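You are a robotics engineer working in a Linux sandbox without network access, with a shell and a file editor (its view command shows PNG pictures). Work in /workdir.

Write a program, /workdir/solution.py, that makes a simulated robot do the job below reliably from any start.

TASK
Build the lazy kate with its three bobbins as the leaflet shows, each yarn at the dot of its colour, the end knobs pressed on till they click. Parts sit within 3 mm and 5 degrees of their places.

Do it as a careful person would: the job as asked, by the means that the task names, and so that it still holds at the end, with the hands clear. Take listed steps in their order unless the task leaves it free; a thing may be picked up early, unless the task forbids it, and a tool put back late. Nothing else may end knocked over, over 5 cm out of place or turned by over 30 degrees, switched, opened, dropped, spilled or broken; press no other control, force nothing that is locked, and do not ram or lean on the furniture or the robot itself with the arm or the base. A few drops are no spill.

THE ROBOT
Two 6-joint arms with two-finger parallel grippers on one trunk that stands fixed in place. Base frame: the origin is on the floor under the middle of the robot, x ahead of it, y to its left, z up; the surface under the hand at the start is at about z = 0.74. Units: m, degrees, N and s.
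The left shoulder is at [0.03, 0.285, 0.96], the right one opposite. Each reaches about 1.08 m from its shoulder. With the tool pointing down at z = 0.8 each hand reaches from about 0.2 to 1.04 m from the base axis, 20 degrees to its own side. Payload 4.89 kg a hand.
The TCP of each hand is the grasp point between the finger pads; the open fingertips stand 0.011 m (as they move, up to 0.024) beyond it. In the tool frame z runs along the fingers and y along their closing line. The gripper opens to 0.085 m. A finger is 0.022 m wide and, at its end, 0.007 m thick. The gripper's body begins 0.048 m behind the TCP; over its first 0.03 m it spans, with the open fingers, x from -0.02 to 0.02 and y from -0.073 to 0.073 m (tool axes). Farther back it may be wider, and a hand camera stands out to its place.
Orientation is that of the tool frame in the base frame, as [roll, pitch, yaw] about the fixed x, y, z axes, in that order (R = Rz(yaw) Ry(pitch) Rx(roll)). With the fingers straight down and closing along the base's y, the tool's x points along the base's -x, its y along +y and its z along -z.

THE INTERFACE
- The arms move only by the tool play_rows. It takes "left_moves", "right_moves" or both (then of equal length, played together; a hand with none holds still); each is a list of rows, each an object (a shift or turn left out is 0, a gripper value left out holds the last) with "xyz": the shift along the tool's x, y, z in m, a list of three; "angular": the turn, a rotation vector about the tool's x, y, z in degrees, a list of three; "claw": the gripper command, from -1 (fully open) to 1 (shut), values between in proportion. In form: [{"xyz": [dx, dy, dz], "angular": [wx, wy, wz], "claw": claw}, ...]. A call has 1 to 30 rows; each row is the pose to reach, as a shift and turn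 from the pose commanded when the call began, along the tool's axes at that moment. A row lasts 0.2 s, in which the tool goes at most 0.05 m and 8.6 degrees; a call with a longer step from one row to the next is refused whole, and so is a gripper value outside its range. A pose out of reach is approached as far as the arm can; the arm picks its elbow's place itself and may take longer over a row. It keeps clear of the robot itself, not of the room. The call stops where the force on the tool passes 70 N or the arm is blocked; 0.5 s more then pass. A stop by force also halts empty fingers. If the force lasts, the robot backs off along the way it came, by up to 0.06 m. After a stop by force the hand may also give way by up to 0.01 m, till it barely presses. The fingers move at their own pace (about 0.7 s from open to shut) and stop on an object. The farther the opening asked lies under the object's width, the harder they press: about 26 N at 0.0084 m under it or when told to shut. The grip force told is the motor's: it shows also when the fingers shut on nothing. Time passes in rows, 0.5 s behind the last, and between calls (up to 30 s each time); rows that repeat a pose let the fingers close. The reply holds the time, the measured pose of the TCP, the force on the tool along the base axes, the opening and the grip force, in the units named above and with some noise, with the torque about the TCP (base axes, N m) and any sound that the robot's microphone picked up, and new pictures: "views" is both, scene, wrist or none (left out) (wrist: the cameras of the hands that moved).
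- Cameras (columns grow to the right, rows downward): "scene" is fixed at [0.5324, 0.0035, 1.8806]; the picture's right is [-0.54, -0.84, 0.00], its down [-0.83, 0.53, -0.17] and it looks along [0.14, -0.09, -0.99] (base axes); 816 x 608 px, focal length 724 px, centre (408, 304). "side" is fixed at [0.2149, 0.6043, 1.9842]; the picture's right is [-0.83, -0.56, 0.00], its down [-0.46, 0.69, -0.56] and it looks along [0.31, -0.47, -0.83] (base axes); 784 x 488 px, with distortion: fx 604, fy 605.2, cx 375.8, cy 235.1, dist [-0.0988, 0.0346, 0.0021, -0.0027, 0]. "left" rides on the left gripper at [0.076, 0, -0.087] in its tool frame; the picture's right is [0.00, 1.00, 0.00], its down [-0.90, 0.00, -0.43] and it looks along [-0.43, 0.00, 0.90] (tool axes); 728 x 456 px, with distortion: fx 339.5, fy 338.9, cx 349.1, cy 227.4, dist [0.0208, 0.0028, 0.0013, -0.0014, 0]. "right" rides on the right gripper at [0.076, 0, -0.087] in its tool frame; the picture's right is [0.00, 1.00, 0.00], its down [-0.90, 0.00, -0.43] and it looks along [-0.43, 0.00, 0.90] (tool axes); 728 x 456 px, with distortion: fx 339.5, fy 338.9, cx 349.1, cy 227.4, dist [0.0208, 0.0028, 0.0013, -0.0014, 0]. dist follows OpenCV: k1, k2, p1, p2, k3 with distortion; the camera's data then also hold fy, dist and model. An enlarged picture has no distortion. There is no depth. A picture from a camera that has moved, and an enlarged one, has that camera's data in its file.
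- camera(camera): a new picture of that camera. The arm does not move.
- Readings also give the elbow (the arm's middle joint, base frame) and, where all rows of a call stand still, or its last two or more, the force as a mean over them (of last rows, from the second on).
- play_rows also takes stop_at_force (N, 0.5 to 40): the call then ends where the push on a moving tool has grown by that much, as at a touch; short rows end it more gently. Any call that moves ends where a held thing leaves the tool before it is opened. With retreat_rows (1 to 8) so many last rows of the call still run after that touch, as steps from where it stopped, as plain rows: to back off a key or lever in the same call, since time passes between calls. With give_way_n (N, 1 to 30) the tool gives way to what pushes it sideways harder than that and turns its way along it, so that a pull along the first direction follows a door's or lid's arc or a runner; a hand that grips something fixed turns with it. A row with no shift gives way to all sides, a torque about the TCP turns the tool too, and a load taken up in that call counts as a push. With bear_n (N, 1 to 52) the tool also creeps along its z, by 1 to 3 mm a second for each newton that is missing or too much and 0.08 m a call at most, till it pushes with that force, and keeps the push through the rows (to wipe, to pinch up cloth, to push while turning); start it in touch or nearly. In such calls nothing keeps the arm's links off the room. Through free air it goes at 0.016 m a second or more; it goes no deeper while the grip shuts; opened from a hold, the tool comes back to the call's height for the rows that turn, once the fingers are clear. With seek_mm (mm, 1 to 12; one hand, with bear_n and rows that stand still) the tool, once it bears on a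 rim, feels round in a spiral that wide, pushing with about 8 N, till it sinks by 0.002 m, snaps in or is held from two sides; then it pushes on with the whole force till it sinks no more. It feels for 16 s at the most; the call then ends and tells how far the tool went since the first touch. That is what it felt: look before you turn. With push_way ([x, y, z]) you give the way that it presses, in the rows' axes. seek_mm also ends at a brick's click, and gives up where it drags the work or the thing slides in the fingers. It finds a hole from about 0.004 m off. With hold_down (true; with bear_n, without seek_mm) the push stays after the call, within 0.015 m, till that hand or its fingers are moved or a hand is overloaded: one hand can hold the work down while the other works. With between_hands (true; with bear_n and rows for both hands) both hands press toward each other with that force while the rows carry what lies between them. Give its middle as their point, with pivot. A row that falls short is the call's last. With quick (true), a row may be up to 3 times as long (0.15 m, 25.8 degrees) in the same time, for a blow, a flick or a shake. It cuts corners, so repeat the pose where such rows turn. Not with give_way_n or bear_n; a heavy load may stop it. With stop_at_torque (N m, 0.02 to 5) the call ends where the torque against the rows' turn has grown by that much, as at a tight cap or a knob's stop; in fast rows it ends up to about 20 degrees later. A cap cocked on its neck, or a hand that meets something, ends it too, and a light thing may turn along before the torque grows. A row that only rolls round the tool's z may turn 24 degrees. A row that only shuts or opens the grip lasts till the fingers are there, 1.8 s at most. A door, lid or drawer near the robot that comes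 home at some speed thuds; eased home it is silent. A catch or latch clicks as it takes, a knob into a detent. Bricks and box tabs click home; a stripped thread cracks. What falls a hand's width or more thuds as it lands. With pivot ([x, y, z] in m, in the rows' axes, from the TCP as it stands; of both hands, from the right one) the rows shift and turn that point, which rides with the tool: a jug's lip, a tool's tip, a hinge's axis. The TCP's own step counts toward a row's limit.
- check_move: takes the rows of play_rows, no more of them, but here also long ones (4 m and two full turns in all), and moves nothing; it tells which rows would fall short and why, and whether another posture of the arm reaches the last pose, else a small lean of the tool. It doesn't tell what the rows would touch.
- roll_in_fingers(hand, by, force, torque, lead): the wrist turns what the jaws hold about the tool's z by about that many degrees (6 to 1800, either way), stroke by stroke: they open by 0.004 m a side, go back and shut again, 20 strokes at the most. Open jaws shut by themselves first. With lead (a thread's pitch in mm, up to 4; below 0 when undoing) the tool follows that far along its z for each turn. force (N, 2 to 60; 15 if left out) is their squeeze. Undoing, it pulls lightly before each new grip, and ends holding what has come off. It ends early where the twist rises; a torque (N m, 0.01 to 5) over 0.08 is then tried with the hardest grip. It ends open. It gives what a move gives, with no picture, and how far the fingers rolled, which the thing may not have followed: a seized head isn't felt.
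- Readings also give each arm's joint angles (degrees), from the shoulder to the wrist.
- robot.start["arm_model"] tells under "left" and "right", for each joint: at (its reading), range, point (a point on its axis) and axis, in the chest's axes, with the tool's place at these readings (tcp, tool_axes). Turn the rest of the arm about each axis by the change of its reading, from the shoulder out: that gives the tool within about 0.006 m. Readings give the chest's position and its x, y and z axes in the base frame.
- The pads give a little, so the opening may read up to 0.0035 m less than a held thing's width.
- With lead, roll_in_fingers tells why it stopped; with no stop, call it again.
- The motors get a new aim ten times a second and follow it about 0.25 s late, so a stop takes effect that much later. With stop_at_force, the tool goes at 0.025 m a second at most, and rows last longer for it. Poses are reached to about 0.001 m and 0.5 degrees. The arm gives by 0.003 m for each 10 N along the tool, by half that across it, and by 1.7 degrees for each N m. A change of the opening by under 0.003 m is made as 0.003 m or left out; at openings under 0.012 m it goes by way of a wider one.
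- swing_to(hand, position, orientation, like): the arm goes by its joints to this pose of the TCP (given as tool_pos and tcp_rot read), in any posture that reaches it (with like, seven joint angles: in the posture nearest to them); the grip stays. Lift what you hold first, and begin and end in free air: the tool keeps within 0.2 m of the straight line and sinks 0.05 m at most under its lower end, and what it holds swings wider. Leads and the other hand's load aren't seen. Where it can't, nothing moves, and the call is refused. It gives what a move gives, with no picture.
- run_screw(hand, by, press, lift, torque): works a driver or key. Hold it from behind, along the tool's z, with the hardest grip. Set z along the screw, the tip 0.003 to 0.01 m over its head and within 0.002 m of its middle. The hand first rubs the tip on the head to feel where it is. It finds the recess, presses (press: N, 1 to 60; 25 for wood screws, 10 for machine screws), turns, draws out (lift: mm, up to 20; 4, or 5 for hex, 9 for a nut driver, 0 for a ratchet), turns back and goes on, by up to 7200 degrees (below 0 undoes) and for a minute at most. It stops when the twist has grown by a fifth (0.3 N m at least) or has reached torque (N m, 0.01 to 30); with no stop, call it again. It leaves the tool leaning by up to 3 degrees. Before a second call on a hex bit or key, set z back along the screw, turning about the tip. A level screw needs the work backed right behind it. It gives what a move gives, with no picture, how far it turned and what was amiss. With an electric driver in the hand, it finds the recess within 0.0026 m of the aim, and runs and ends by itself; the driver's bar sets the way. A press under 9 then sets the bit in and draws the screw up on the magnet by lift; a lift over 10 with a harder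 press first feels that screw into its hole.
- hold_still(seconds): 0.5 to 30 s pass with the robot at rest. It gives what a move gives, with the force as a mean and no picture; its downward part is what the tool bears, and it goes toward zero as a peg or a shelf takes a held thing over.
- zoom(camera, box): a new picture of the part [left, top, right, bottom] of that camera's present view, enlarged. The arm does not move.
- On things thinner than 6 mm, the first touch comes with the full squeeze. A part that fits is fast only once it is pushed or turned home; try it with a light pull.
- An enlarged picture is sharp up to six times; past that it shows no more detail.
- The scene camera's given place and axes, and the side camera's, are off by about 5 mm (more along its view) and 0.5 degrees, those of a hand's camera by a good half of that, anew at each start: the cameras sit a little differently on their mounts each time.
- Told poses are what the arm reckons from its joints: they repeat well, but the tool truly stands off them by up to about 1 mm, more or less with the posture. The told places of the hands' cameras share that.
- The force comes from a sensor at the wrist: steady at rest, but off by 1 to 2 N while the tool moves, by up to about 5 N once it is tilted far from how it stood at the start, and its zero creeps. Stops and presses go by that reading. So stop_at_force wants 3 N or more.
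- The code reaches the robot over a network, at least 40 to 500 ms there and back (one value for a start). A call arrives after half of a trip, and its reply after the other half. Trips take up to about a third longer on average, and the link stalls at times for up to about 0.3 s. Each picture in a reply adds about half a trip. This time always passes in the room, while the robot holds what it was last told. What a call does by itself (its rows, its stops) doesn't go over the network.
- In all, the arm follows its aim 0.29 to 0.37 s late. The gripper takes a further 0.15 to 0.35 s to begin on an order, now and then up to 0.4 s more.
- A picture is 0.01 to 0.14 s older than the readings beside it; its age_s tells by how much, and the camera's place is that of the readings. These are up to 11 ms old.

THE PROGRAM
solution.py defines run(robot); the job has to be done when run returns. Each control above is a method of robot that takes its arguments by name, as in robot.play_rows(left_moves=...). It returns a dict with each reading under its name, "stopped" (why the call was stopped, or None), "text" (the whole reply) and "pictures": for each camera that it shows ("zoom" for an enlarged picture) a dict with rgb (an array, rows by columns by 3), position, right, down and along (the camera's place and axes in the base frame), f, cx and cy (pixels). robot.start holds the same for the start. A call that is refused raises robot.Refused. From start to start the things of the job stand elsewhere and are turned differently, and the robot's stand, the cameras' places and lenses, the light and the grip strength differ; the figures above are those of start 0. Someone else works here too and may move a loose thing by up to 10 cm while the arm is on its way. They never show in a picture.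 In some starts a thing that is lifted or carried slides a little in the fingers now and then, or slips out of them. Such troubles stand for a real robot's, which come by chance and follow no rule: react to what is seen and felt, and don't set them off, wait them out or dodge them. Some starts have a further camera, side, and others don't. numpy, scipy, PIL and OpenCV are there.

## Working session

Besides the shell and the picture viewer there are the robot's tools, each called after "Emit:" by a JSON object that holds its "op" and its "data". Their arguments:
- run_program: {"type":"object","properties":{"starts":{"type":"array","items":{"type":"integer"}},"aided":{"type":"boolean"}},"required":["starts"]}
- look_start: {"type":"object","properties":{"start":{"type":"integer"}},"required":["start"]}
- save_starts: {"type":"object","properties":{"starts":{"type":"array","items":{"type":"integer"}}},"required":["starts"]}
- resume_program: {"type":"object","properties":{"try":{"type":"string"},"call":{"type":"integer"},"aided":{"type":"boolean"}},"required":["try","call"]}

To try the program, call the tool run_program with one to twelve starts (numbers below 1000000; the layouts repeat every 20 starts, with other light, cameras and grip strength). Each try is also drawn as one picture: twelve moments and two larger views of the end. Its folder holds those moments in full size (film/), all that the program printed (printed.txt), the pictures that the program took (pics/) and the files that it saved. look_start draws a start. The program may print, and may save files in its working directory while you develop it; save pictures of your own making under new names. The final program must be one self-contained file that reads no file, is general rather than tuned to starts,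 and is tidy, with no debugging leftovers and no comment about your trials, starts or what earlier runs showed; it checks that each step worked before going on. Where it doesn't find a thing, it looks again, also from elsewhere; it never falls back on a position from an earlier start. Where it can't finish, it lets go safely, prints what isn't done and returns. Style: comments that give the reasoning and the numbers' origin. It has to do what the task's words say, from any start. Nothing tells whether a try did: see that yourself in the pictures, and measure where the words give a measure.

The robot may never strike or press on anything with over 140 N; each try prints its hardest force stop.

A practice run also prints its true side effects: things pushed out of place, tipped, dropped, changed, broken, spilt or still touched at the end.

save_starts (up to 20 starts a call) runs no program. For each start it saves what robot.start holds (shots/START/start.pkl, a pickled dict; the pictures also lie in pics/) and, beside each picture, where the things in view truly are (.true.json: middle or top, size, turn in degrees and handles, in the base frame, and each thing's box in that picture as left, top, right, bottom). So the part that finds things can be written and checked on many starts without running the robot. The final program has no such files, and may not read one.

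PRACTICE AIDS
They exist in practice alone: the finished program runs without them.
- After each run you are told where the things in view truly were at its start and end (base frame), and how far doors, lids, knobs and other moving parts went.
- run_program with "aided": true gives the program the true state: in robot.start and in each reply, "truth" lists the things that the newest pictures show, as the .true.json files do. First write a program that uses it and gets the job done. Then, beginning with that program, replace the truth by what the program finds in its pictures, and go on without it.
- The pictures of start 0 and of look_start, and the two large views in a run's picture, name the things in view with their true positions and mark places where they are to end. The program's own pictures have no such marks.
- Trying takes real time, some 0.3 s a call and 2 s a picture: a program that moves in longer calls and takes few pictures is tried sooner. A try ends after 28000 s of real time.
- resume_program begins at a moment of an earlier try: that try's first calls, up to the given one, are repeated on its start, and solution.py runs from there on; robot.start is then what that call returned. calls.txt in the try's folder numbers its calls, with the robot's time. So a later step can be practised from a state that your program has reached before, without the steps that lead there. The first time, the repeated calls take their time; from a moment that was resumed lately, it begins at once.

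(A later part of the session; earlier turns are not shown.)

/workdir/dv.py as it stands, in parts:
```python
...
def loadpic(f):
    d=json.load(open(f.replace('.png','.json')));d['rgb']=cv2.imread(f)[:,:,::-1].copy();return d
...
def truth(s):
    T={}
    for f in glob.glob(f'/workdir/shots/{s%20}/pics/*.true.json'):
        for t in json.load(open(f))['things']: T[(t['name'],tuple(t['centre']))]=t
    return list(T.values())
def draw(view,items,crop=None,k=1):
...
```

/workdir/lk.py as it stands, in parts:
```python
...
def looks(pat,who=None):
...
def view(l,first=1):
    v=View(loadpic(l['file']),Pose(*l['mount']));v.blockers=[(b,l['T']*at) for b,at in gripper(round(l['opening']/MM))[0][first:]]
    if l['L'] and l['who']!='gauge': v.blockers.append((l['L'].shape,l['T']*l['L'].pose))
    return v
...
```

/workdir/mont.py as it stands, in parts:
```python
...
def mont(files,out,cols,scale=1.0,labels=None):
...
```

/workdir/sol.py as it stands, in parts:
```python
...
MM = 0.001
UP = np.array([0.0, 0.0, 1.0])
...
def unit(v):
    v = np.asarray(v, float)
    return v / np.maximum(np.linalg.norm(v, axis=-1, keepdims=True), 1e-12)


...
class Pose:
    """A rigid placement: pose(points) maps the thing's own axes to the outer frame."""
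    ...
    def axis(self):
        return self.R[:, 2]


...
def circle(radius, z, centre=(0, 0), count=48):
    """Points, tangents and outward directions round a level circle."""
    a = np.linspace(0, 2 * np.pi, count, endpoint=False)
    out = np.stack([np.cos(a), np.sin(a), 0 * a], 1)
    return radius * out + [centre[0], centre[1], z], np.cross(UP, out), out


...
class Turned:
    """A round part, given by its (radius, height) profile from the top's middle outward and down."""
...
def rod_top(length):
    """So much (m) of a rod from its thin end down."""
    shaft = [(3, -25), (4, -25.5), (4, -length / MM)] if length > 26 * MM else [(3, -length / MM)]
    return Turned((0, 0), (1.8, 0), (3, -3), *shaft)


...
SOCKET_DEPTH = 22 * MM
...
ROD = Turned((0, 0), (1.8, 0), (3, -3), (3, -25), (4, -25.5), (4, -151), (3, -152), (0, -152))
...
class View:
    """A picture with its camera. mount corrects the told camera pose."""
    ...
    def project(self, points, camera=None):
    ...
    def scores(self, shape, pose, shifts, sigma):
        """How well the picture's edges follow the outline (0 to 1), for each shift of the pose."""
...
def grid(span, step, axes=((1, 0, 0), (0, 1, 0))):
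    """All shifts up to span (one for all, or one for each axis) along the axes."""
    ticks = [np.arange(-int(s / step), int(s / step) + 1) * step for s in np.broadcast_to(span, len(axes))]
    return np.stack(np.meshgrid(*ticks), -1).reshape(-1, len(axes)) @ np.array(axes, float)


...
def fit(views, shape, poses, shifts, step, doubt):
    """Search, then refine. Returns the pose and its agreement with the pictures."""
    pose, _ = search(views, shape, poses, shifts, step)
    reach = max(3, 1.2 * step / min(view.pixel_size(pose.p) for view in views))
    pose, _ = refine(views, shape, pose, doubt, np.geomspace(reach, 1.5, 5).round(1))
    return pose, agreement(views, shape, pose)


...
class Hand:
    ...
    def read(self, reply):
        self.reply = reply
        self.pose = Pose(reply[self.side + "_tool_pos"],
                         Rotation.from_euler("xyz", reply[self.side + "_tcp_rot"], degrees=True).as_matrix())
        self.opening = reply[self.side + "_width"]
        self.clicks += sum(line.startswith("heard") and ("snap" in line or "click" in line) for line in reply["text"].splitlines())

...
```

```bash
cd /workdir; sed -n "/== add \['rod', 2\]/,\$p" runs/030_start219/log.txt | head -60 | cut -c1-220; grep "prepare (" runs/030_start219/log.txt | cut -c1-1500
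```

```text
== add ['rod', 2]
    options left yaw -0 lean 15 rating 3.0 gap 75.6
    options right yaw -0 lean 0 rating 0.0 gap 76.7
   l 143.0 fly [0.33 0.55 1.12] e [ 0.3 -0.2  0.3] [ 0.  -0.  -0.1] F [0.2, 0.4, -0.6] w 0.0196 {'opening': None} 
    options right yaw -0 lean 0 rating 0.0 gap 76.7
   r 149.7 fly [0.6553 0.1484 1.0434] e [-0.1 -0.6  0.2] [ 0.1 -0.2  0.1] F [-0.2, 0.2, 0.0] w 0.02 {'opening': np.float64(0.02)} 
    look pick call 63
    fit locate 0.34 [0.6646 0.1497 0.8977] d [9.3 1.3 0.1] lean [ 0.9 -0.1] n2 0.1s
    locate rod [0.6646 0.1497 0.8217] axis [-0.  0.  1.]
    options right yaw -0 lean 0 rating 0.0 gap 76.3
   r 155.1 hover_over [0.6646 0.1497 0.9336] e [-0.6  0.4  0.3] [-0.   0.1  0.1] F [0.2, 0.0, 0.7] w 0.02  
    look pick call 66
    fit locate 0.19 [0.6646 0.1495 0.8977] d [-0.  -0.1  0.1] lean [ 1.1 -0.1] n2 0.1s
    fit locate 0.35 [0.6565 0.1493 0.8991] d [-4.7 -0.4  1.5] lean [-2.9 -0.2] n36 0.4s
    locate rod [0.6603 0.1496 0.8232] axis [-0.05 -0.    1.  ]
    options right yaw -0 lean 3 rating 0.1 gap 76.2
   r 158.2 hover_over [0.6579 0.1494 0.9356] e [-0.1  0.  -0.1] [-0.1  0.1 -0. ] F [0.1, 0.0, 0.1] w 0.02  
   r 161.9 pick [0.6579 0.1494 0.8711] e [0.1 0.2 0.5] [-0.1  0.1 -0. ] F [0.0, -0.5, 0.6] w 0.02 {'stop_at_force': 8} 
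   r 164.6 pick [0.6579 0.1495 0.8713] e [0.1 0.1 0.3] [-0.1  0.1 -0. ] F [0.3, 0.0, 0.4] w 0.0081 {'opening': 0} 
    pick [  0.2  -0.  -27.5] [ 0.1 -0. ]
   r 169.3 fly [ 0.7333 -0.1396  0.9511] e [-0.5 -0.2 -0.1] [-0.2 -0.1  0.2] F [-0.3, -0.4, 0.0] w 0.0081 {'opening': None} 
    look gauge_rod call 72
    fit gauge_rod 0.44 [ 0.7326 -0.1407  0.9782] d [-0.  -1.  -0.3] lean [-0.1  0.2] n1 0.0s
    gauge_rod [  0.2  -1.  -27.2]
    look sight_base call 73
    fit sight_base 0.61 [ 0.6628 -0.0777  0.7716] d [3.3 1.9 0. ] lean [ 0. -0.] n3 0.1s
   r 172.5 poise [ 0.7358 -0.1378  0.9084] e [-0.1  0.1 -0.6] [ 0.3  0.1 -0.3] F [0.0, -0.3, 0.1] w 0.0081  
   r 174.6 line_up [ 0.7358 -0.1378  0.9061] e [-0.1  0.4 -0.7] [-0.1 -0.1  0.1] F [-0.4, -0.4, 0.1] w 0.0081  
   r 176.9 lower [ 0.7357 -0.1377  0.8588] e [ 0.1  0.2 39.6] [-0.1 -0.   0.1] F [-0.4, -0.1, 0.8] w 0.0081 {'stop_at_force': 7} ["stopped in row 7 (right hand): the force on the tool changed by as much as was asked; the
    lower depth -2.0 of 38.0 off [-0.3  0.1]
   r 180.3 fly [ 0.7332 -0.1378  0.9534] e [-0.1 -0.5 -0.1] [ 0.3 -0.1  0.2] F [0.0, -0.2, -0.2] w 0.0081 {'opening': None} 
    look gauge_rod call 78
    fit gauge_rod 0.43 [ 0.7354 -0.1396  0.9784] d [-0.  -0.2 -0. ] lean [-0.1 -0.3] n1 0.1s
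    gauge_rod [ -2.3  -1.2 -25.2]
    look sight_base call 79
    fit sight_base 0.61 [ 0.6627 -0.0778  0.7716] d [-0.1 -0.1  0. ] lean [ 0. -0.] n3 0.1s
   r 183.5 poise [ 0.7332 -0.1376  0.9104] e [-0.4 -0.7  0.2] [ 0.3 -0.  -0.3] F [-0.2, 0.0, -0.3] w 0.0081  
   r 187.1 lower [ 0.733  -0.1379  0.8603] e [-0.4 -0.4 38. ] [ 0.2 -0.  -0.2] F [-0.1, -0.1, 0.7] w 0.0081 {'stop_at_force': 7} ["stopped in row 9 (right hand): the force on the tool changed by as much as was asked; the
    lower depth 0.1 of 38.0 off [0.6 0. ]
   r 190.5 fly [ 0.7333 -0.1376  0.9533] e [-0.2  0.7  0.7] [-0.3 -0.   0.2] F [-0.3, 0.0, 0.0] w 0.0081 {'opening': None} 
    look gauge_rod call 83
    fit gauge_rod 0.43 [ 0.7353 -0.1379  0.9792] d [-0.   0.1 -0. ] lean [-0.   0.3] n1 0.0s
    gauge_rod [ -2.1  -1.1 -25.2]
    look sight_base call 84
    fit sight_base 0.62 [ 0.6628 -0.0777  0.7716] d [0.1 0.2 0. ] lean [ 0. -0.] n3 0.1s
   r 193.7 poise [ 0.7365 -0.1376  0.9103] e [0.2 0.5 0.1] [-0.3 -0.   0.2] F [0.3, -0.1, 0.0] w 0.0081  
   r 197.0 lower [ 0.7366 -0.1374  0.8603] e [ 0.3  0.3 38.1] [-0.2 -0.   0.1] F [0.0, -0.1, 0.9] w 0.0081 {'stop_at_force': 7} ["stopped in row 9 (right hand): the force on the tool changed by as much as was asked; the 
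    lower depth -0.1 of 38.0 off [-0.5  0.2]
   r 200.4 fly [ 0.7334 -0.1376  0.9534] e [-0.5 -0.4  0.3] [ 0.2 -0.  -0.3] F [-0.2, 0.2, 0.2] w 0.0081 {'opening': None} 
    look gauge_rod call 88
    fit gauge_rod 0.42 [ 0.735  -0.1391  0.9788] d [-0.1  0.1 -0.1] lean [-0.  -0.2] n1 0.0s
    gauge_rod [ -2.1  -1.  -25.1]
    look sight_base call 89
    fit sight_base 0.62 [ 0.6626 -0.0776  0.7716] d [-0.2  0.   0. ] lean [0. 0.] n3 0.1s
   r 203.7 poise [ 0.7302 -0.1377  0.9105] e [ 0.  -0.3 -0.2] [ 0.2 -0.  -0.3] F [-0.3, 0.0, 0.2] w 0.0081  
   r 206.6 lower [ 0.7302 -0.1378  0.8607] e [-0.1 -0.1 37.7] [ 0.1 -0.  -0.2] F [0.3, 0.1, 0.7] w 0.0081 {'stop_at_force': 7} ["stopped in row 9 (right hand): the force on the tool changed by as much as was asked; the c
    lower depth 0.1 of 38.0 off [ 0.1 -0.2]
   r 210.5 fly [ 0.7333 -0.1377  0.9534] e [-0.1  0.2 -0.5] [-0.   0.2  0.2] F [-0.2, 0.1, 0.0] w 0.0081 {'opening': None} 
    look gauge_rod call 93
    fit gauge_rod 0.43 [ 0.7352 -0.1386  0.9785] d [-0.  -0.   0.5] lean [0.2 0. ] n1 0.0s
    prepare (['red', 'yellow', 'blue'], np.float64(0.739587013640363), 'base [ 0.656 -0.084  0.756] 1.00 | thick tray [0.672 0.224 0.754] 0.44 | thin tray [ 0.66  -0.367  0.746] 0.35 | rod [0.634 0.298 0.822] -0.02 | rod [0.689 0.3   0.822] -0.04 | rod [0.744 0.302 0.822] -0.06 | rod [0.71  0.151 0.822] 0.36 | rod [0.655 0.148 0.822] 0.35 | rod [0.6   0.146 0.822] 0.37 | washer [0.613 0.198 0.772] 0.61 | washer [0.683 0.202 0.772] 0.59 | washer [0.754 0.204 0.772] 0.58 | whorl [ 0.573 -0.367  0.759] 0.43 | whorl [ 0.573 -0.28   0.759] 0.43 | whorl [ 0.52  -0.472  0.747] 0.27 | flange [ 0.676 -0.287  0.757] 0.58 | flange [ 0.66  -0.454  0.757] 0.58 | flange [ 0.66  -0.367  0.757] 0.57 | bar [0.668 0.315 0.774] 0.45 | knob [0.72  0.262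 0.779] 0.51 | knob [0.58  0.256 0.779] 0.51 | knob [0.65  0.259 0.779] 0.51 | red core [ 0.747 -0.367  0.787] 0.57 | yellow core [ 0.781 -0.487  0.787] 0.54 | blue core [ 0.747 -0.28   0.787] 0.54 | table [0.   0.   0.72] 1.00 | leaflet [ 0.939 -0.131  0.868] 1.00')
```

```bash
cd /workdir; cat > t_a.py <<'E'
from lk import *
ims=[]
L=[l for l in looks('030_start219')]
for l in L: print(l['n'],l['who'],l['side'],l['file'][-14:]) if l['n']<90 else None
E
python t_a.py; cat mont.py dv.py
```

```text
5 calibrate right s/007_zoom.png
7 calibrate right s/009_zoom.png
9 calibrate right s/012_zoom.png
11 calibrate right s/014_zoom.png
13 calibrate right s/017_zoom.png
16 calibrate left s/021_zoom.png
18 calibrate left s/023_zoom.png
20 calibrate left s/026_zoom.png
22 calibrate left s/028_zoom.png
24 calibrate left s/031_zoom.png
29 pick left s/037_zoom.png
32 pick left s/041_zoom.png
37 gauge_rod left s/048_zoom.png
38 sight_base left s/049_zoom.png
42 confirm left s/054_zoom.png
45 pick left s/058_zoom.png
48 pick left s/062_zoom.png
53 gauge_rod left s/069_zoom.png
54 sight_base left s/070_zoom.png
59 confirm left s/076_zoom.png
63 pick right s/081_zoom.png
66 pick right s/085_zoom.png
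72 gauge_rod right s/092_zoom.png
73 sight_base right s/093_zoom.png
78 gauge_rod right s/099_zoom.png
79 sight_base right s/100_zoom.png
83 gauge_rod right s/105_zoom.png
84 sight_base right s/106_zoom.png
88 gauge_rod right s/111_zoom.png
89 sight_base right s/112_zoom.png
import sys,cv2,numpy as np
def mont(files,out,cols,scale=1.0,labels=None):
    ims=[cv2.imread(f) if isinstance(f,str) else f for f in files]
    ims=[cv2.resize(i,None,fx=scale,fy=scale,interpolation=cv2.INTER_AREA if scale<1 else cv2.INTER_CUBIC) for i in ims]
    h=max(i.shape[0] for i in ims);w=max(i.shape[1] for i in ims)
    rows=(len(ims)+cols-1)//cols
    M=np.zeros((h*rows,w*cols,3),np.uint8)
    for k,i in enumerate(ims):
        r,c=divmod(k,cols);M[r*h:r*h+i.shape[0],c*w:c*w+i.shape[1]]=i
        l=labels[k] if labels else (files[k][-28:] if isinstance(files[k],str) else str(k))
        cv2.putText(M,str(l),(c*w+4,r*h+14),0,0.45,(0,255,0),1)
    cv2.imwrite(out,M)
if __name__=='__main__':
    mont(sys.argv[4:],sys.argv[1],int(sys.argv[2]),float(sys.argv[3]))
import numpy as np, cv2, json, pickle
from scipy.spatial.transform import Rotation as Rot
np.set_printoptions(precision=4,suppress=True,linewidth=200)
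def loadpic(f):
    d=json.load(open(f.replace('.png','.json')));d['rgb']=cv2.imread(f)[:,:,::-1].copy();return d
class V:
    def __init__(s,d):
        s.rgb=d['rgb'];s.C=np.array(d['position'],float);s.A=np.array([d['right'],d['down'],d['along']],float).T
        s.f=np.array([d['f'],d.get('fy',d['f'])]);s.c=np.array([d['cx'],d['cy']]);s.dist=d.get('dist')
    def proj(s,P):
        q=(np.asarray(P)-s.C)@s.A;x=q[...,0]/q[...,2];y=q[...,1]/q[...,2]
        if s.dist is not None:
            k1,k2,p1,p2,k3=s.dist;r=x*x+y*y;g=1+r*(k1+r*(k2+r*k3))
            x,y=x*g+2*p1*x*y+p2*(r+2*x*x),y*g+p1*(r+2*y*y)+2*p2*x*y
        return np.stack([x,y],-1)*s.f+s.c
    def plane(s,uv,z):
        d=s.A@np.r_[(np.array(uv)-s.c)/s.f,1];return s.C+d*(z-s.C[2])/d[2]
    def ortho(s,c,half,res,ex=(1,0,0),ey=(0,1,0)):
        g=np.arange(-half,half+1e-9,res);X,Y=np.meshgrid(g,g)
        uv=s.proj(np.array(c)+X[...,None]*np.array(ex)+Y[...,None]*np.array(ey)).astype(np.float32)
        return cv2.remap(s.rgb,uv[...,0],uv[...,1],cv2.INTER_CUBIC)
import glob,re
def truth(s):
    T={}
    for f in glob.glob(f'/workdir/shots/{s%20}/pics/*.true.json'):
        for t in json.load(open(f))['things']: T[(t['name'],tuple(t['centre']))]=t
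    return list(T.values())
def draw(view,items,crop=None,k=1):
    im=cv2.resize(view.rgb[:,:,::-1].astype(np.uint8),None,fx=k,fy=k,interpolation=cv2.INTER_CUBIC);allp=[]
    for shape,pose in items:
        _,px,_=view.edges_of(shape,pose);allp.append(px)
        for u in px: cv2.circle(im,tuple(int(round(x*16)) for x in (u+0.5)*k-0.5),10,(0,255,0),-1,cv2.LINE_AA,4)
    if crop and len(np.concatenate(allp)):
        a=np.concatenate(allp)*k;lo=np.maximum(a.min(0)-crop,0).astype(int);hi=(a.max(0)+crop).astype(int);im=im[lo[1]:hi[1],lo[0]:hi[0]]
    return im
```

```bash
cd /workdir; cat > t_a.py <<'E'
from lk import *
ims=[]
L={l['n']:l for l in looks('030_start219')}
sh=rod_top(ROD.height-SOCKET_DEPTH)
for n in (63,66):
    v=view(L[n]);ims.append(v.rgb[:,:,::-1].astype(np.uint8));ims.append(draw(v,[(sh,Pose([0.6553,0.148,0.8977]))]))
for n in (72,73):
    v=view(L[n]);ims.append(v.rgb[:,:,::-1].astype(np.uint8))
mont(ims,'m1.png',2,1.0)
E
python t_a.py
```

```text
(no output)
```

View /workdir/m1.png

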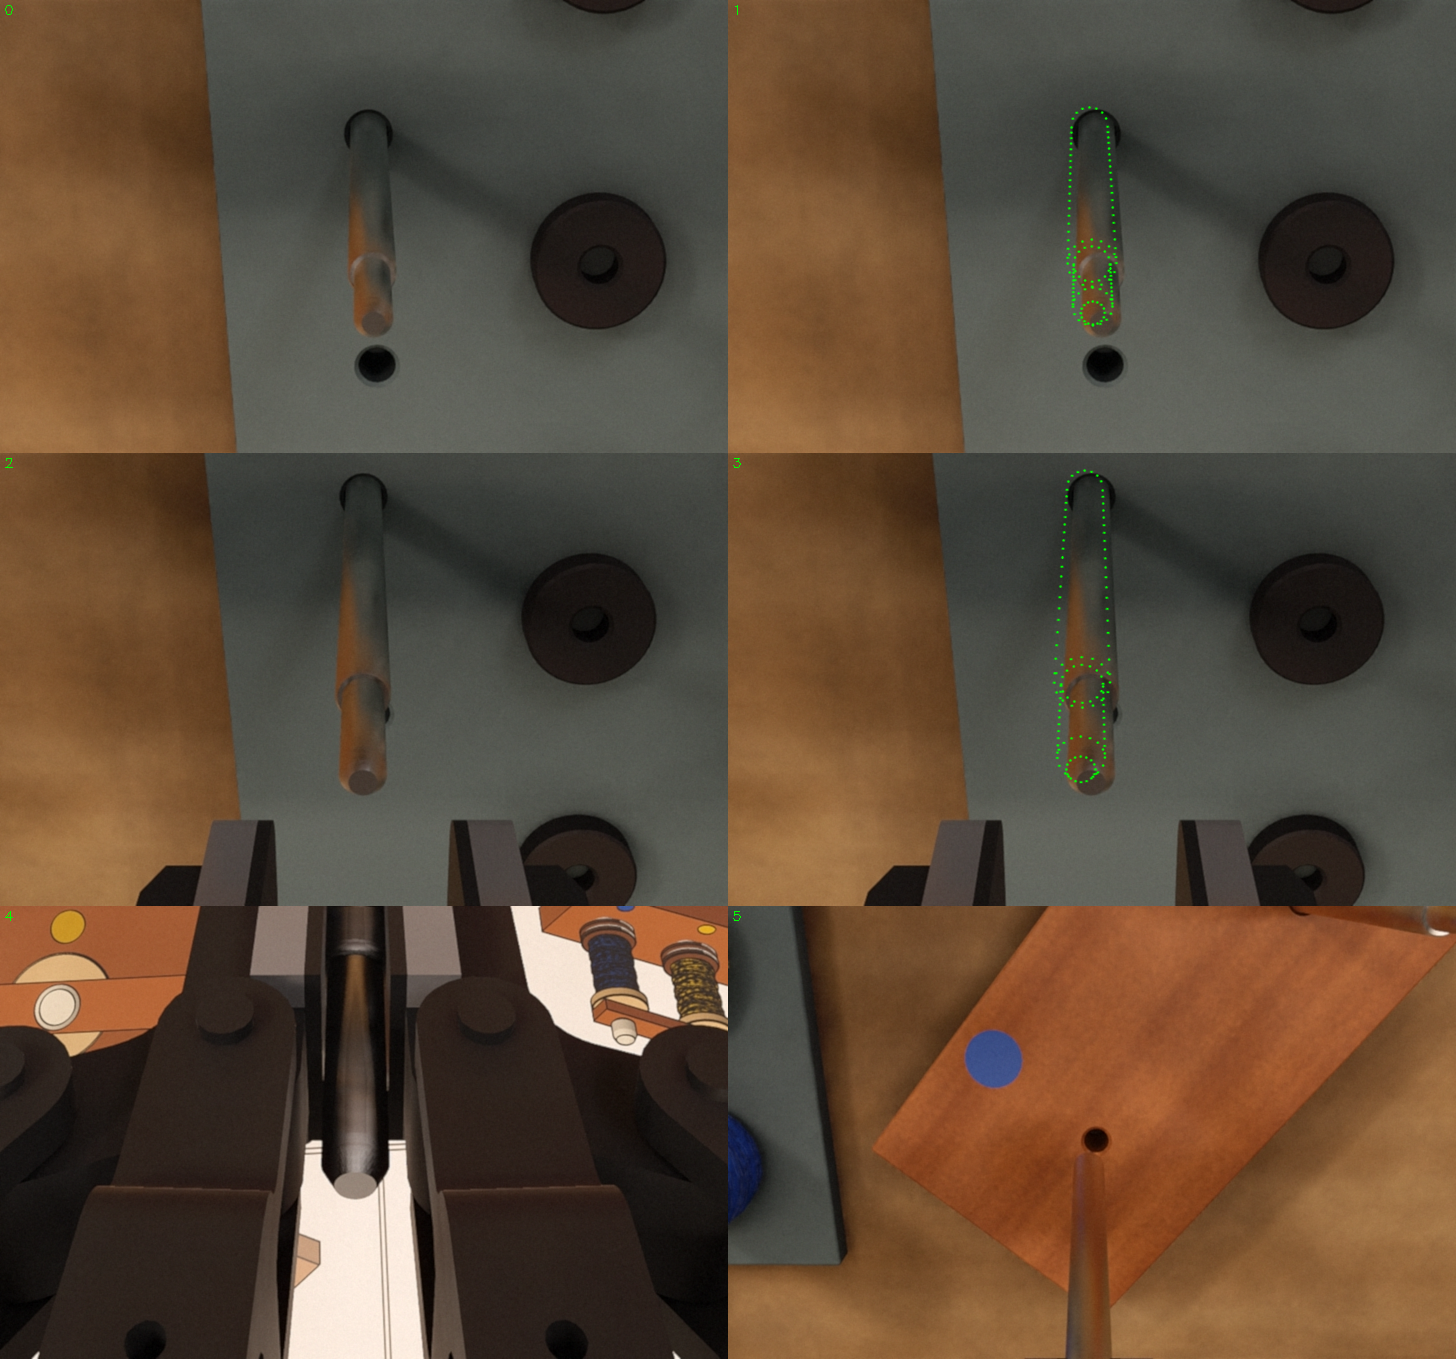

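```bash
cd /workdir; for f in runs/0[123]*_start*/log.txt; do awk -v f=$f '/== add/{r=($0~/rod/)} r&&/lower depth/{n++; if($3<14)m++} END{if(m)print f,n,m}' $f; done; echo; cat runs/0[123]*_start*/log.txt | grep "locate rod" | awk '{print $(NF-3),$(NF-2),$(NF-1),$NF}' | sort | uniq -c | sort -rn | head -40; python - <<'E'
from dv import *
for s in range(20): print(s,[(t.get('tilt')) for t in truth(s) if 'rod' in t['name']])
print([t for t in truth(0) if 'rod' in t['name']][0])
E
```

```text
runs/011_start128/log.txt 9 6
runs/014_start143/log.txt 8 6
runs/020_start143/log.txt 6 3
runs/022_start142/log.txt 2 1
runs/023_start162/log.txt 8 5
runs/023_start163/log.txt 3 1
runs/023_start166/log.txt 12 9
runs/030_start219/log.txt 44 42

     36 axis [0. 0. 1.]
     28 axis [-0. 0. 1.]
     23 [ 0. -0. 1.]
     21 axis [-0. -0. 1.]
      2 [-0.01 0.02 1. ]
      1 [0.15 0.99 0. ]
      1 [0.02 0. 1. ]
      1 [-0.05 -0. 1. ]
      1 [-0.04 0.01 1. ]
      1 [-0.04 0. 1. ]
      1 [-0.03 -0. 1. ]
      1 0. -0.02 1. ]
0 [0, 0, 0]
1 [0, 0, 0]
2 [0, 0, 0]
3 [0, 0, 0]
4 [0, 0, 0]
5 [0, 0, 0]
6 [0, 0, 0]
7 [0, 0, 0]
8 [0, 0, 0]
9 [0, 0, 0]
10 [0, 0, 0]
11 [0, 0, 0]
12 [0, 0, 0]
13 [0, 0, 0]
14 [0, 0, 0]
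15 [0, 0, 0]
16 [0, 0, 0]
17 [0, 0, 0]
18 [0, 0, 0]
19 [0, 0, 0]
{'name': 'steel rod', 'centre': [0.648, 0.243, 0.822], 'size': [0.008, 0.008, 0.152], 'yaw': -98.0, 'tilt': 0, 'foot_top_z': [0.746, 0.897], 'box': [396, 223, 420, 285]}
```

```bash
cd /workdir; cat > t_a.py <<'E'
from lk import *
sh=rod_top(ROD.height-SOCKET_DEPTH)
out=[]
for run in sorted(glob.glob('runs/0[123]*_start*')):
    try: log=open(run+'/log.txt').read();L={l['n']:l for l in looks(run[5:],['pick'])}
    except Exception as e: continue
    for blk in log.split('== add')[1:]:
        if not blk.startswith(" ['rod'"): continue
        ns=[int(n) for n in re.findall(r'look pick call (\d+)',blk)]
        fits=re.findall(r'fit locate ([-\d.]+) \[([^\]]*)\] d \[([^\]]*)\] lean \[([^\]]*)\] n(\d+)',blk)
        if len(ns)<2 or ns[0] not in L or ns[1] not in L or not fits: continue
        f=lambda s:np.array([float(x) for x in s.split()])
        guess=f(fits[0][1])-f(fits[0][2])/1000
        out.append((run[5:],L[ns[0]],L[ns[1]],guess,[(float(k[0]),f(k[1]),f(k[3]),int(k[4])) for k in fits]))
pickle.dump([(r,{k:v for k,v in a.items() if k not in('T','L')},{k:v for k,v in b.items() if k not in('T','L')},g,f) for r,a,b,g,f in out],open('rodlooks.pkl','wb'))
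print(len(out))
for r,a,b,g,f in out:
    if len(f)>2 or np.linalg.norm(f[0][1]-f[1][1])>0.0012 or f[0][0]<0.4: print(r,a['n'],[(s,((p-g)*1000).round(1).tolist(),l.tolist(),n) for s,p,l,n in f])
print(np.percentile([o[4][0][0] for o in out],[0,5,25,50,75,100]),np.percentile([o[4][1][0] for o in out],[0,5,25,50,75,100]))
E
python t_a.py
```

```text
142
010_start106 63 [(0.48, [1.5, -0.9, -0.1], [0.3, 0.1], 1), (0.46, [1.8, -0.7, -1.3], [0.3, 0.1], 1)]
010_start108 47 [(0.38, [8.3, 1.0, 0.1], [0.3, 0.0], 1), (0.23, [8.5, 0.2, 0.0], [0.4, -0.1], 1)]
011_start115 62 [(0.41, [4.5, -0.1, 0.2], [0.6, 0.3], 1), (0.47, [-0.8, -1.0, 0.4], [-0.2, -0.0], 1)]
011_start117 29 [(0.51, [0.2, 0.4, -0.1], [0.3, -0.0], 1), (0.48, [0.7, 0.5, -1.5], [0.3, -0.0], 1)]
011_start119 45 [(0.49, [1.5, -0.6, 0.0], [-0.3, -0.1], 1), (0.47, [1.5, -0.6, -1.2], [-0.5, -0.0], 1)]
012_start112 46 [(0.35, [4.5, 0.1, 0.2], [0.7, -0.0], 1), (0.43, [1.8, -0.0, -0.6], [0.4, 0.0], 1)]
012_start112 63 [(0.55, [1.6, 0.3, -0.2], [-0.4, -0.0], 1), (0.46, [1.8, 0.3, -0.9], [-0.5, -0.0], 1), (0.75, [88.9, 159.7, -118.3], [0.4, -0.0], 34), (0.73, [88.9, 159.6, -118.6], [0.2, -0.1], 34)]
012_start116 63 [(0.49, [0.3, 1.3, 0.0], [0.2, 0.1], 1), (0.45, [0.1, 1.4, -1.0], [0.4, 0.1], 1), (0.78, [-4.5, 169.7, -118.2], [0.3, -0.1], 34), (0.7, [-4.8, 169.9, -118.4], [0.0, -0.0], 34)]
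012_start119 62 [(0.46, [-0.8, -1.2, 0.0], [-0.2, 0.0], 1), (0.46, [-0.8, -1.3, -0.3], [-0.3, 0.0], 1), (0.79, [68.7, 167.8, -118.4], [0.3, 0.0], 34), (0.74, [68.6, 167.8, -118.6], [0.2, 0.0], 34)]
012_start128 62 [(0.52, [-0.4, 0.8, -0.1], [-0.4, 0.1], 1), (0.47, [-0.3, 1.0, -0.8], [-0.4, 0.1], 1), (0.79, [68.6, 168.8, -118.5], [0.3, 0.0], 34), (0.73, [68.6, 168.9, -118.8], [0.3, 0.0], 34)]
014_start143 135 [(0.21, [3.4, 5.6, 0.0], [0.1, -0.4], 1), (0.09, [3.6, 6.7, 0.0], [0.3, 0.1], 1)]
014_start143 150 [(0.24, [7.5, 5.9, 0.0], [-0.0, -0.3], 1), (0.08, [7.6, 7.0, 0.0], [-0.1, 0.2], 1)]
020_start143 68 [(0.39, [-6.7, 0.1, -0.1], [-0.9, -0.1], 1), (0.44, [-7.7, 0.2, -1.3], [-1.5, -0.1], 1)]
021_start140 103 [(0.21, [10.1, 7.8, 0.0], [0.0, -0.8], 1), (0.03, [10.0, 7.8, 0.1], [-0.2, -0.7], 1)]
022_start142 142 [(0.22, [-12.2, 4.0, 0.0], [0.0, -1.1], 1), (0.13, [-16.4, 5.1, 0.1], [0.6, -0.6], 1)]
023_start162 89 [(0.41, [8.1, -1.3, 0.1], [0.9, -0.3], 2), (0.25, [8.2, -1.3, 0.1], [1.1, -0.2], 2), (0.47, [0.8, -0.9, -0.9], [-2.6, 0.0], 36)]
023_start163 29 [(0.56, [0.9, 1.3, 0.0], [-0.5, 0.2], 2), (0.28, [0.9, 1.3, -0.1], [-0.0, -0.0], 2), (0.41, [1.4, 1.8, -2.1], [-2.1, 0.3], 36)]
023_start163 64 [(0.34, [7.6, 1.3, 0.0], [0.1, 0.0], 2), (0.22, [8.9, 1.5, 0.3], [1.3, 0.2], 2), (0.24, [9.3, 1.6, -0.3], [3.7, 0.3], 36)]
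030_start219 63 [(0.34, [9.3, 1.3, 0.1], [0.9, -0.1], 2), (0.19, [9.3, 1.1, 0.1], [1.1, -0.1], 2), (0.35, [1.2, 0.9, 1.5], [-2.9, -0.2], 36)]
[0.21 0.38 0.48 0.49 0.51 0.58] [0.03 0.23 0.42 0.45 0.46 0.52]
```

```bash
cd /workdir; cat > t_a.py <<'E'
from lk import *
D=pickle.load(open('rodlooks.pkl','rb'))
L=(ROD.height-SOCKET_DEPTH)/MM
plain=rod_top(L*MM)
sock=Turned((0,0),(1.8,0),(3,-3),(3,-25),(4,-25.5),(4,-L),(5,-L),(5,-L-0.1))
def mk(l):
    l=dict(l);l['T']=Pose(*l['pose']);l['L']=None;return view(l)
res={}
for r,a,b,g,f in D:
    if r[:3] in('014','020','021','022') : continue
    va,vb=mk(a),mk(b);row=[]
    for name,sh,step in(('plain1',plain,1),('plain.5',plain,0.5),('sock1',sock,1),('sock.5',sock,0.5)):
        p,s=fit([va],sh,[Pose(g)],grid(14*MM,step*MM),step*MM,[2*MM,2*MM,MM,1,1,3])
        q,s2=fit([va,vb],sh,[Pose(p.p)],grid(4*MM,step*MM),step*MM,[2*MM,2*MM,MM,1,1,3])
        res.setdefault(name,[]).append((r,a['n'],*((p.p-g)*1000),s,*((q.p-g)*1000),s2,*np.degrees(q.axis[:2])))
for k,v in res.items():
    A=np.array([x[2:] for x in v]);print(k,len(v),'score',np.percentile(A[:,3],[0,5,50]),np.percentile(A[:,7],[0,5,50]),'std',A.std(0))
    for x in v:
        if np.hypot(x[2],x[3])>3.5 or np.hypot(x[6],x[7])>3.5 or x[9]<0.33: print('   ',x[:2],np.array(x[2:]))
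E
time python t_a.py
```

```text
plain1 134 score [0.34 0.42 0.49] [0.19 0.35 0.45] std [2.05 0.88 0.07 0.04 2.02 0.9  0.35 0.05 0.4  0.12]
    ('010_start100', 49) [-3.07  2.01 -0.04  0.45 -3.02  2.01 -0.08  0.42 -0.3   0.01]
    ('010_start103', 45) [8.19 1.09 0.19 0.42 8.11 1.1  0.48 0.23 2.31 0.14]
    ('010_start108', 47) [ 8.36  1.    0.07  0.38  8.53  0.18 -0.07  0.23  0.41 -0.09]
    ('011_start115', 62) [ 4.54 -0.16  0.17  0.41 -0.83 -1.05  0.38  0.47 -0.16 -0.02]
    ('012_start112', 46) [ 4.26  0.07  0.17  0.36  1.75  0.01 -0.6   0.43  0.36  0.  ]
    ('023_start162', 89) [ 8.12 -1.33  0.17  0.42  8.09 -1.26  0.3   0.25  1.16 -0.23]
    ('023_start163', 29) [ 0.86  1.31 -0.04  0.56  0.97  1.28 -0.18  0.25  0.08  0.11]
    ('023_start163', 64) [ 7.66  1.18 -0.02  0.35  8.87  1.52  0.23  0.22  1.46  0.2 ]
    ('023_start166', 62) [-3.    2.99 -0.13  0.42 -2.75  3.11 -0.74  0.42 -0.45  1.15]
    ('030_start218', 29) [-3.61 -0.05 -0.09  0.5  -3.57 -0.02 -0.65  0.47 -0.2   0.08]
    ('030_start218', 46) [-4.05 -0.47 -0.09  0.52 -3.91 -0.55 -0.56  0.46  0.2   0.04]
    ('030_start218', 62) [-3.87 -0.61 -0.08  0.53 -3.75 -0.23 -0.66  0.42 -0.51  0.13]
    ('030_start219', 63) [ 9.29  1.29  0.14  0.34  9.24  1.14  0.29  0.19  1.1  -0.15]
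plain.5 134 score [0.4  0.45 0.49] [0.23 0.35 0.44] std [1.22 0.87 0.05 0.03 1.22 0.89 0.29 0.04 0.21 0.12]
    ('010_start100', 49) [-3.06  2.01 -0.07  0.45 -3.05  2.01 -0.03  0.42 -0.32  0.01]
    ('010_start102', 29) [-0.8   0.6  -0.03  0.48 -0.79  0.62 -0.02  0.31  0.23  0.08]
    ('010_start105', 45) [-1.65  0.04 -0.14  0.5  -1.75  0.05 -0.19  0.31  0.11 -0.04]
    ('010_start108', 29) [ 1.48 -0.41 -0.11  0.49  1.5  -0.35 -0.09  0.32 -0.28  0.08]
    ('010_start108', 47) [ 1.45  0.42 -0.02  0.52  1.53  0.44 -0.4   0.32  0.29 -0.05]
    ('023_start163', 29) [ 0.89  1.31 -0.09  0.54  0.92  1.31 -0.23  0.23  0.09  0.21]
    ('023_start163', 64) [ 1.3   1.29 -0.04  0.5   1.32  1.29 -0.15  0.26  0.21  0.24]
    ('023_start166', 62) [-2.53  2.92 -0.02  0.4  -2.36  3.12 -0.28  0.42 -0.13  1.16]
    ('030_start218', 29) [-3.73 -0.04 -0.03  0.5  -3.58 -0.02 -0.64  0.46  0.2   0.06]
    ('030_start218', 46) [-4.06 -0.47 -0.1   0.51 -3.91 -0.55 -0.62  0.45  0.2   0.04]
    ('030_start218', 62) [-3.73 -0.61 -0.12  0.52 -3.71 -0.62 -0.75  0.39  0.19 -0.03]
sock1 134 score [0.28 0.43 0.49] [0.15 0.35 0.41] std [1.73 0.88 0.05 0.05 1.78 0.9  0.32 0.05 0.12 0.12]
    ('010_start100', 49) [-2.98  2.02 -0.01  0.46 -2.99  2.02 -0.12  0.41  0.12  0.02]
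    ('010_start108', 29) [ 1.47 -0.4  -0.03  0.45  1.6  -0.23 -0.28  0.27  0.16  0.17]
    ('010_start108', 47) [ 8.35  1.01  0.02  0.35  8.4   0.9   0.01  0.18 -0.18  0.3 ]
    ('023_start163', 29) [ 0.9   1.31 -0.07  0.56  1.06  1.31 -0.25  0.26  0.09  0.2 ]
    ('023_start163', 64) [ 7.62  1.24 -0.05  0.29  9.01  1.51  0.1   0.17  0.7   0.15]
    ('023_start166', 62) [-2.5   3.02 -0.13  0.41 -2.67  3.1  -1.    0.38 -0.79  1.15]
    ('030_start218', 29) [-3.74 -0.04 -0.01  0.48 -3.59 -0.02 -0.59  0.43  0.13  0.07]
    ('030_start218', 46) [-4.06 -0.47 -0.08  0.53 -3.96 -0.54 -0.41  0.41  0.14  0.06]
    ('030_start218', 62) [-3.84 -0.61 -0.09  0.52 -3.66 -0.19 -0.38  0.41  0.16  0.14]
    ('030_start219', 63) [ 9.28  1.28  0.12  0.28  9.26  1.21  0.23  0.15  0.15 -0.12]
sock.5 134 score [0.21 0.43 0.5 ] [0.25 0.33 0.41] std [1.22 0.87 0.05 0.04 1.2  0.89 0.31 0.04 0.09 0.09]
    ('010_start100', 49) [-3.01  2.02 -0.02  0.46 -3.03  2.02 -0.06  0.41  0.11  0.02]
    ('010_start103', 29) [ 0.45  0.44 -0.    0.46  0.59  0.6  -0.22  0.33  0.26  0.09]
    ('010_start105', 45) [-1.64  0.04 -0.13  0.52 -1.72  0.05 -0.22  0.25  0.05 -0.06]
    ('010_start108', 29) [ 1.46 -0.4  -0.03  0.45  1.16 -0.21 -0.07  0.28  0.01  0.19]
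    ('010_start108', 47) [ 1.45  0.42 -0.03  0.5   1.51  0.44 -0.35  0.29  0.2  -0.05]
    ('011_start115', 29) [-0.14 -0.85 -0.08  0.49 -0.23 -0.8   0.09  0.33  0.11  0.07]
    ('023_start163', 29) [ 0.89  1.31 -0.07  0.56  0.92  1.3  -0.25  0.26  0.02  0.2 ]
    ('023_start163', 64) [ 1.26  1.29 -0.01  0.51  1.28  1.28 -0.12  0.29  0.13  0.21]
    ('023_start166', 62) [-2.54  2.8  -0.04  0.21 -2.56  2.98 -0.14  0.31 -0.35  0.7 ]
    ('030_start218', 29) [-3.73 -0.04 -0.04  0.48 -3.59 -0.02 -0.61  0.43  0.13  0.07]
    ('030_start218', 46) [-4.06 -0.47 -0.08  0.53 -3.98 -0.53 -0.33  0.42  0.15  0.06]
    ('030_start218', 62) [-3.85 -0.61 -0.09  0.52 -3.72 -0.62 -0.72  0.36  0.11 -0.02]
real	1m21.743s
user	1m19.525s
sys	0m2.629s
```

```bash
cd /workdir; cat > t_a.py <<'E'
from lk import *
out=[];ims=[]
FOOT=Turned((0,-146),(4,-146),(4,-151),(3,-152),(0,-152))
class Arc:
    def outline(s,eye,fine):
        p,t,o=circle(4*MM,-151*MM,count=48);k=o@unit(eye*[1,1,0])>0.2
        return p[k],t[k]
for run in sorted(glob.glob('runs/0[123]*_start*')):
    try: log=open(run+'/log.txt').read();L={l['n']:l for l in looks(run[5:],['sight_base'])}
    except Exception as e: continue
    for m in re.finditer(r'look sight_base call (\d+)(?:(?!look sight_base).)*?lower depth ([-\d.]+)',log,re.S):
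        n,d=int(m[1]),float(m[2])
        if n not in L or not L[n]['L'] or L[n]['L'].name!='rod': continue
        if run.endswith('219') and n>100: continue
        l=L[n];v=View(loadpic(l['file']),Pose(*l['mount']));P=l['T']*l['L'].pose
        xs=np.arange(-15,15.1,0.25);ys=np.arange(-1.5,1.6,0.25)
        sh=np.array([l['T'].R@[x*MM,y*MM,0] for x in xs for y in ys])
        sc=v.scores(Arc(),P,sh,1.2).reshape(len(xs),-1)
        i,j=np.unravel_index(sc.argmax(),sc.shape);best=sc.max(1);second=best[abs(xs-xs[i])>2].max()
        out.append((run[5:],n,d,xs[i],ys[j],best[i],second))
        u=v.project(P(-ROD.height*UP)).astype(int);im=v.rgb[max(u[1]-60,0):u[1]+60,max(u[0]-50,0):u[0]+50,::-1].astype(np.uint8)
        if len(out)%3==0 and im.size: ims.append((im,f'{xs[i]:.1f} {best[i]:.2f}'))
A=np.array([o[2:] for o in out]);ok=A[:,0]>14
print(len(A),ok.sum(),np.percentile(A[ok,1],[0,5,25,50,75,95,100]),np.percentile(A[ok,3],[0,5,25,50,75]),np.percentile(A[ok,4],[50,75,95,100]))
for o in out:
    if o[2]<14 or abs(o[3]-np.median(A[ok,1]))>2: print(o[:2],np.array(o[2:]))
mont([i for i,_ in ims[:56]],'m1.png',14,1.0,[l for _,l in ims])
E
time python t_a.py
```

```text
171 135 [-6.   -0.75 -0.5   0.   15.   15.   15.  ] [0.22 0.44 0.61 0.74 0.78] [0.39 0.55 0.72 0.78]
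('010_start100', 38) [22.1  15.    1.5   0.51  0.46]
('010_start100', 58) [21.9  14.75  0.75  0.77  0.51]
('010_start100', 75) [22.   14.75  1.    0.77  0.64]
('010_start101', 38) [22.3  15.    0.75  0.78  0.2 ]
('010_start101', 54) [22.5  15.   -0.25  0.75  0.63]
('010_start102', 38) [22.5  15.    0.5   0.49  0.37]
('010_start103', 38) [22.5  15.    0.    0.51  0.3 ]
('010_start104', 58) [21.5  15.   -0.5   0.75  0.71]
('010_start104', 76) [21.8  15.   -0.75  0.7   0.3 ]
('010_start105', 71) [23.   15.    0.    0.47  0.38]
('010_start106', 54) [21.8  15.   -0.75  0.66  0.61]
('010_start107', 77) [21.6  12.    0.    0.83  0.35]
('010_start110', 38) [21.6  15.    1.    0.71  0.44]
('010_start111', 38) [22.5  15.    0.5   0.66  0.32]
('011_start112', 38) [22.1  14.5   0.5   0.79  0.75]
('011_start112', 54) [22.1  15.    0.5   0.77  0.75]
('011_start112', 70) [22.   15.   -0.25  0.78  0.44]
('011_start113', 38) [22.   15.    0.    0.72  0.45]
('011_start116', 54) [21.9  15.    0.25  0.79  0.3 ]
('011_start118', 38) [22.1  14.5  -0.75  0.74  0.31]
('011_start118', 56) [21.5  14.25 -1.    0.76  0.32]
('011_start120', 38) [22.5  15.   -0.75  0.44  0.37]
('011_start120', 70) [22.   15.   -0.5   0.74  0.72]
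('011_start121', 38) [22.9  15.    1.    0.49  0.17]
('011_start126', 54) [22.5  14.5  -0.5   0.77  0.53]
('011_start128', 71) [13.2   3.25 -0.5   0.7   0.27]
('011_start128', 76) [-10.8   12.     1.25   0.8    0.47]
('011_start128', 81) [-1.2  -0.25  0.25  0.78  0.62]
('011_start128', 88) [-0.4   0.75  0.    0.75  0.61]
('011_start128', 94) [-0.2   1.    0.    0.77  0.73]
('011_start128', 100) [-0.5   0.75 -0.25  0.74  0.7 ]
('012_start112', 72) [21.9  15.   -1.25  0.54  0.36]
('012_start116', 38) [22.5  15.    0.    0.52  0.47]
('012_start116', 55) [21.   15.   -0.5   0.82  0.3 ]
('014_start143', 42) [21.8  15.    0.5   0.58  0.27]
('014_start143', 58) [ 0.2  -6.5   0.25  0.58  0.55]
('014_start143', 63) [-0.4  14.25  0.5   0.57  0.5 ]
('014_start143', 68) [-0.2  -6.25  0.    0.55  0.54]
('014_start143', 73) [ 0.   -6.   -0.25  0.57  0.54]
('014_start143', 80) [ 0.1  -6.5  -0.25  0.6   0.58]
('014_start143', 86) [-0.6  14.    1.25  0.58  0.56]
('014_start143', 92) [22.2  -6.    0.25  0.65  0.57]
('020_start143', 45) [22.5 15.   1.   0.8  0.2]
('020_start143', 61) [22.5  15.    1.25  0.78  0.53]
('020_start143', 78) [ 1.4  -2.75  0.    0.8   0.32]
('020_start143', 84) [-1.3  -2.5  -0.25  0.82  0.72]
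('020_start143', 90) [-0.6  -1.5  -0.25  0.82  0.71]
('021_start140', 52) [21.9  15.    0.75  0.7   0.26]
('022_start142', 45) [-2.1  14.5  -0.5   0.81  0.48]
('023_start160', 38) [22.3  15.    0.    0.77  0.44]
('023_start161', 38) [22.8   8.   -0.5   0.22  0.2 ]
('023_start162', 38) [22.3  15.   -0.75  0.68  0.5 ]
('023_start162', 99) [0.2  5.75 0.5  0.8  0.15]
('023_start162', 104) [0.1  5.75 0.25 0.83 0.48]
('023_start162', 109) [0.   6.   0.   0.81 0.58]
('023_start162', 114) [-0.3   6.    0.25  0.79  0.64]
('023_start162', 120) [-0.1   6.5   0.25  0.8   0.71]
('023_start162', 127) [18.9   6.5   0.    0.79  0.61]
('023_start163', 74) [ 7.2  13.25  0.25  0.75  0.26]
('023_start163', 79) [25.9  13.75  0.75  0.8   0.26]
('023_start165', 63) [21.2   2.5   0.    0.78  0.44]
('023_start165', 96) [22.3  14.5   0.5   0.76  0.4 ]
('023_start166', 71) [23.2  15.    0.    0.6   0.57]
('023_start166', 100) [-1.1   2.75  0.    0.59  0.2 ]
('023_start166', 106) [-0.7   3.75  0.    0.58  0.17]
('023_start166', 113) [1.9  4.75 0.   0.64 0.14]
('023_start166', 120) [-1.7   2.25  0.25  0.58  0.16]
('023_start166', 125) [0.7  3.75 0.   0.57 0.21]
('023_start166', 131) [-0.3   3.75  0.25  0.55  0.17]
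('023_start166', 137) [ 0.8   4.75 -0.5   0.69  0.16]
('023_start166', 149) [-0.7   2.75  0.5   0.57  0.16]
('023_start166', 158) [ 1.    4.25 -0.25  0.7   0.15]
('023_start166', 164) [21.    2.25  0.25  0.58  0.18]
('023_start167', 75) [22.2  15.    1.5   0.66  0.37]
('025_start164', 53) [22.   15.    1.    0.72  0.72]
('025_start164', 119) [25.8  15.    0.    0.81  0.34]
('030_start202', 38) [22.   15.   -1.25  0.59  0.43]
('030_start204', 55) [22.1  15.   -0.5   0.44  0.43]
('030_start204', 72) [22.2  15.   -0.75  0.48  0.29]
('030_start205', 38) [22.6  15.   -0.75  0.71  0.69]
('030_start205', 55) [22.3  15.   -1.5   0.78  0.71]
('030_start205', 71) [22.2  15.   -0.5   0.78  0.36]
('030_start206', 38) [21.9  14.5  -1.    0.78  0.58]
('030_start206', 56) [22.1  15.   -1.25  0.58  0.5 ]
('030_start207', 54) [22.2  14.75  1.5   0.78  0.69]
('030_start207', 70) [22.1  15.    1.5   0.68  0.3 ]
('030_start209', 38) [22.8  15.    0.25  0.72  0.49]
('030_start218', 38) [21.9  14.5   1.5   0.69  0.32]
('030_start218', 55) [21.8  14.5   0.25  0.72  0.49]
('030_start219', 38) [21.9  15.    1.5   0.75  0.71]
('030_start219', 54) [22.5  15.    1.5   0.49  0.26]
('030_start219', 73) [-2.   13.75  1.5   0.59  0.22]
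('030_start219', 79) [0.1  8.75 0.25 0.37 0.21]
('030_start219', 84) [-0.1  15.    0.5   0.4   0.32]
('030_start219', 89) [ 0.1  15.    0.    0.4   0.34]
('030_start219', 94) [-0.5  15.    0.    0.61  0.38]
real	0m6.627s
user	0m5.807s
sys	0m0.447s
```

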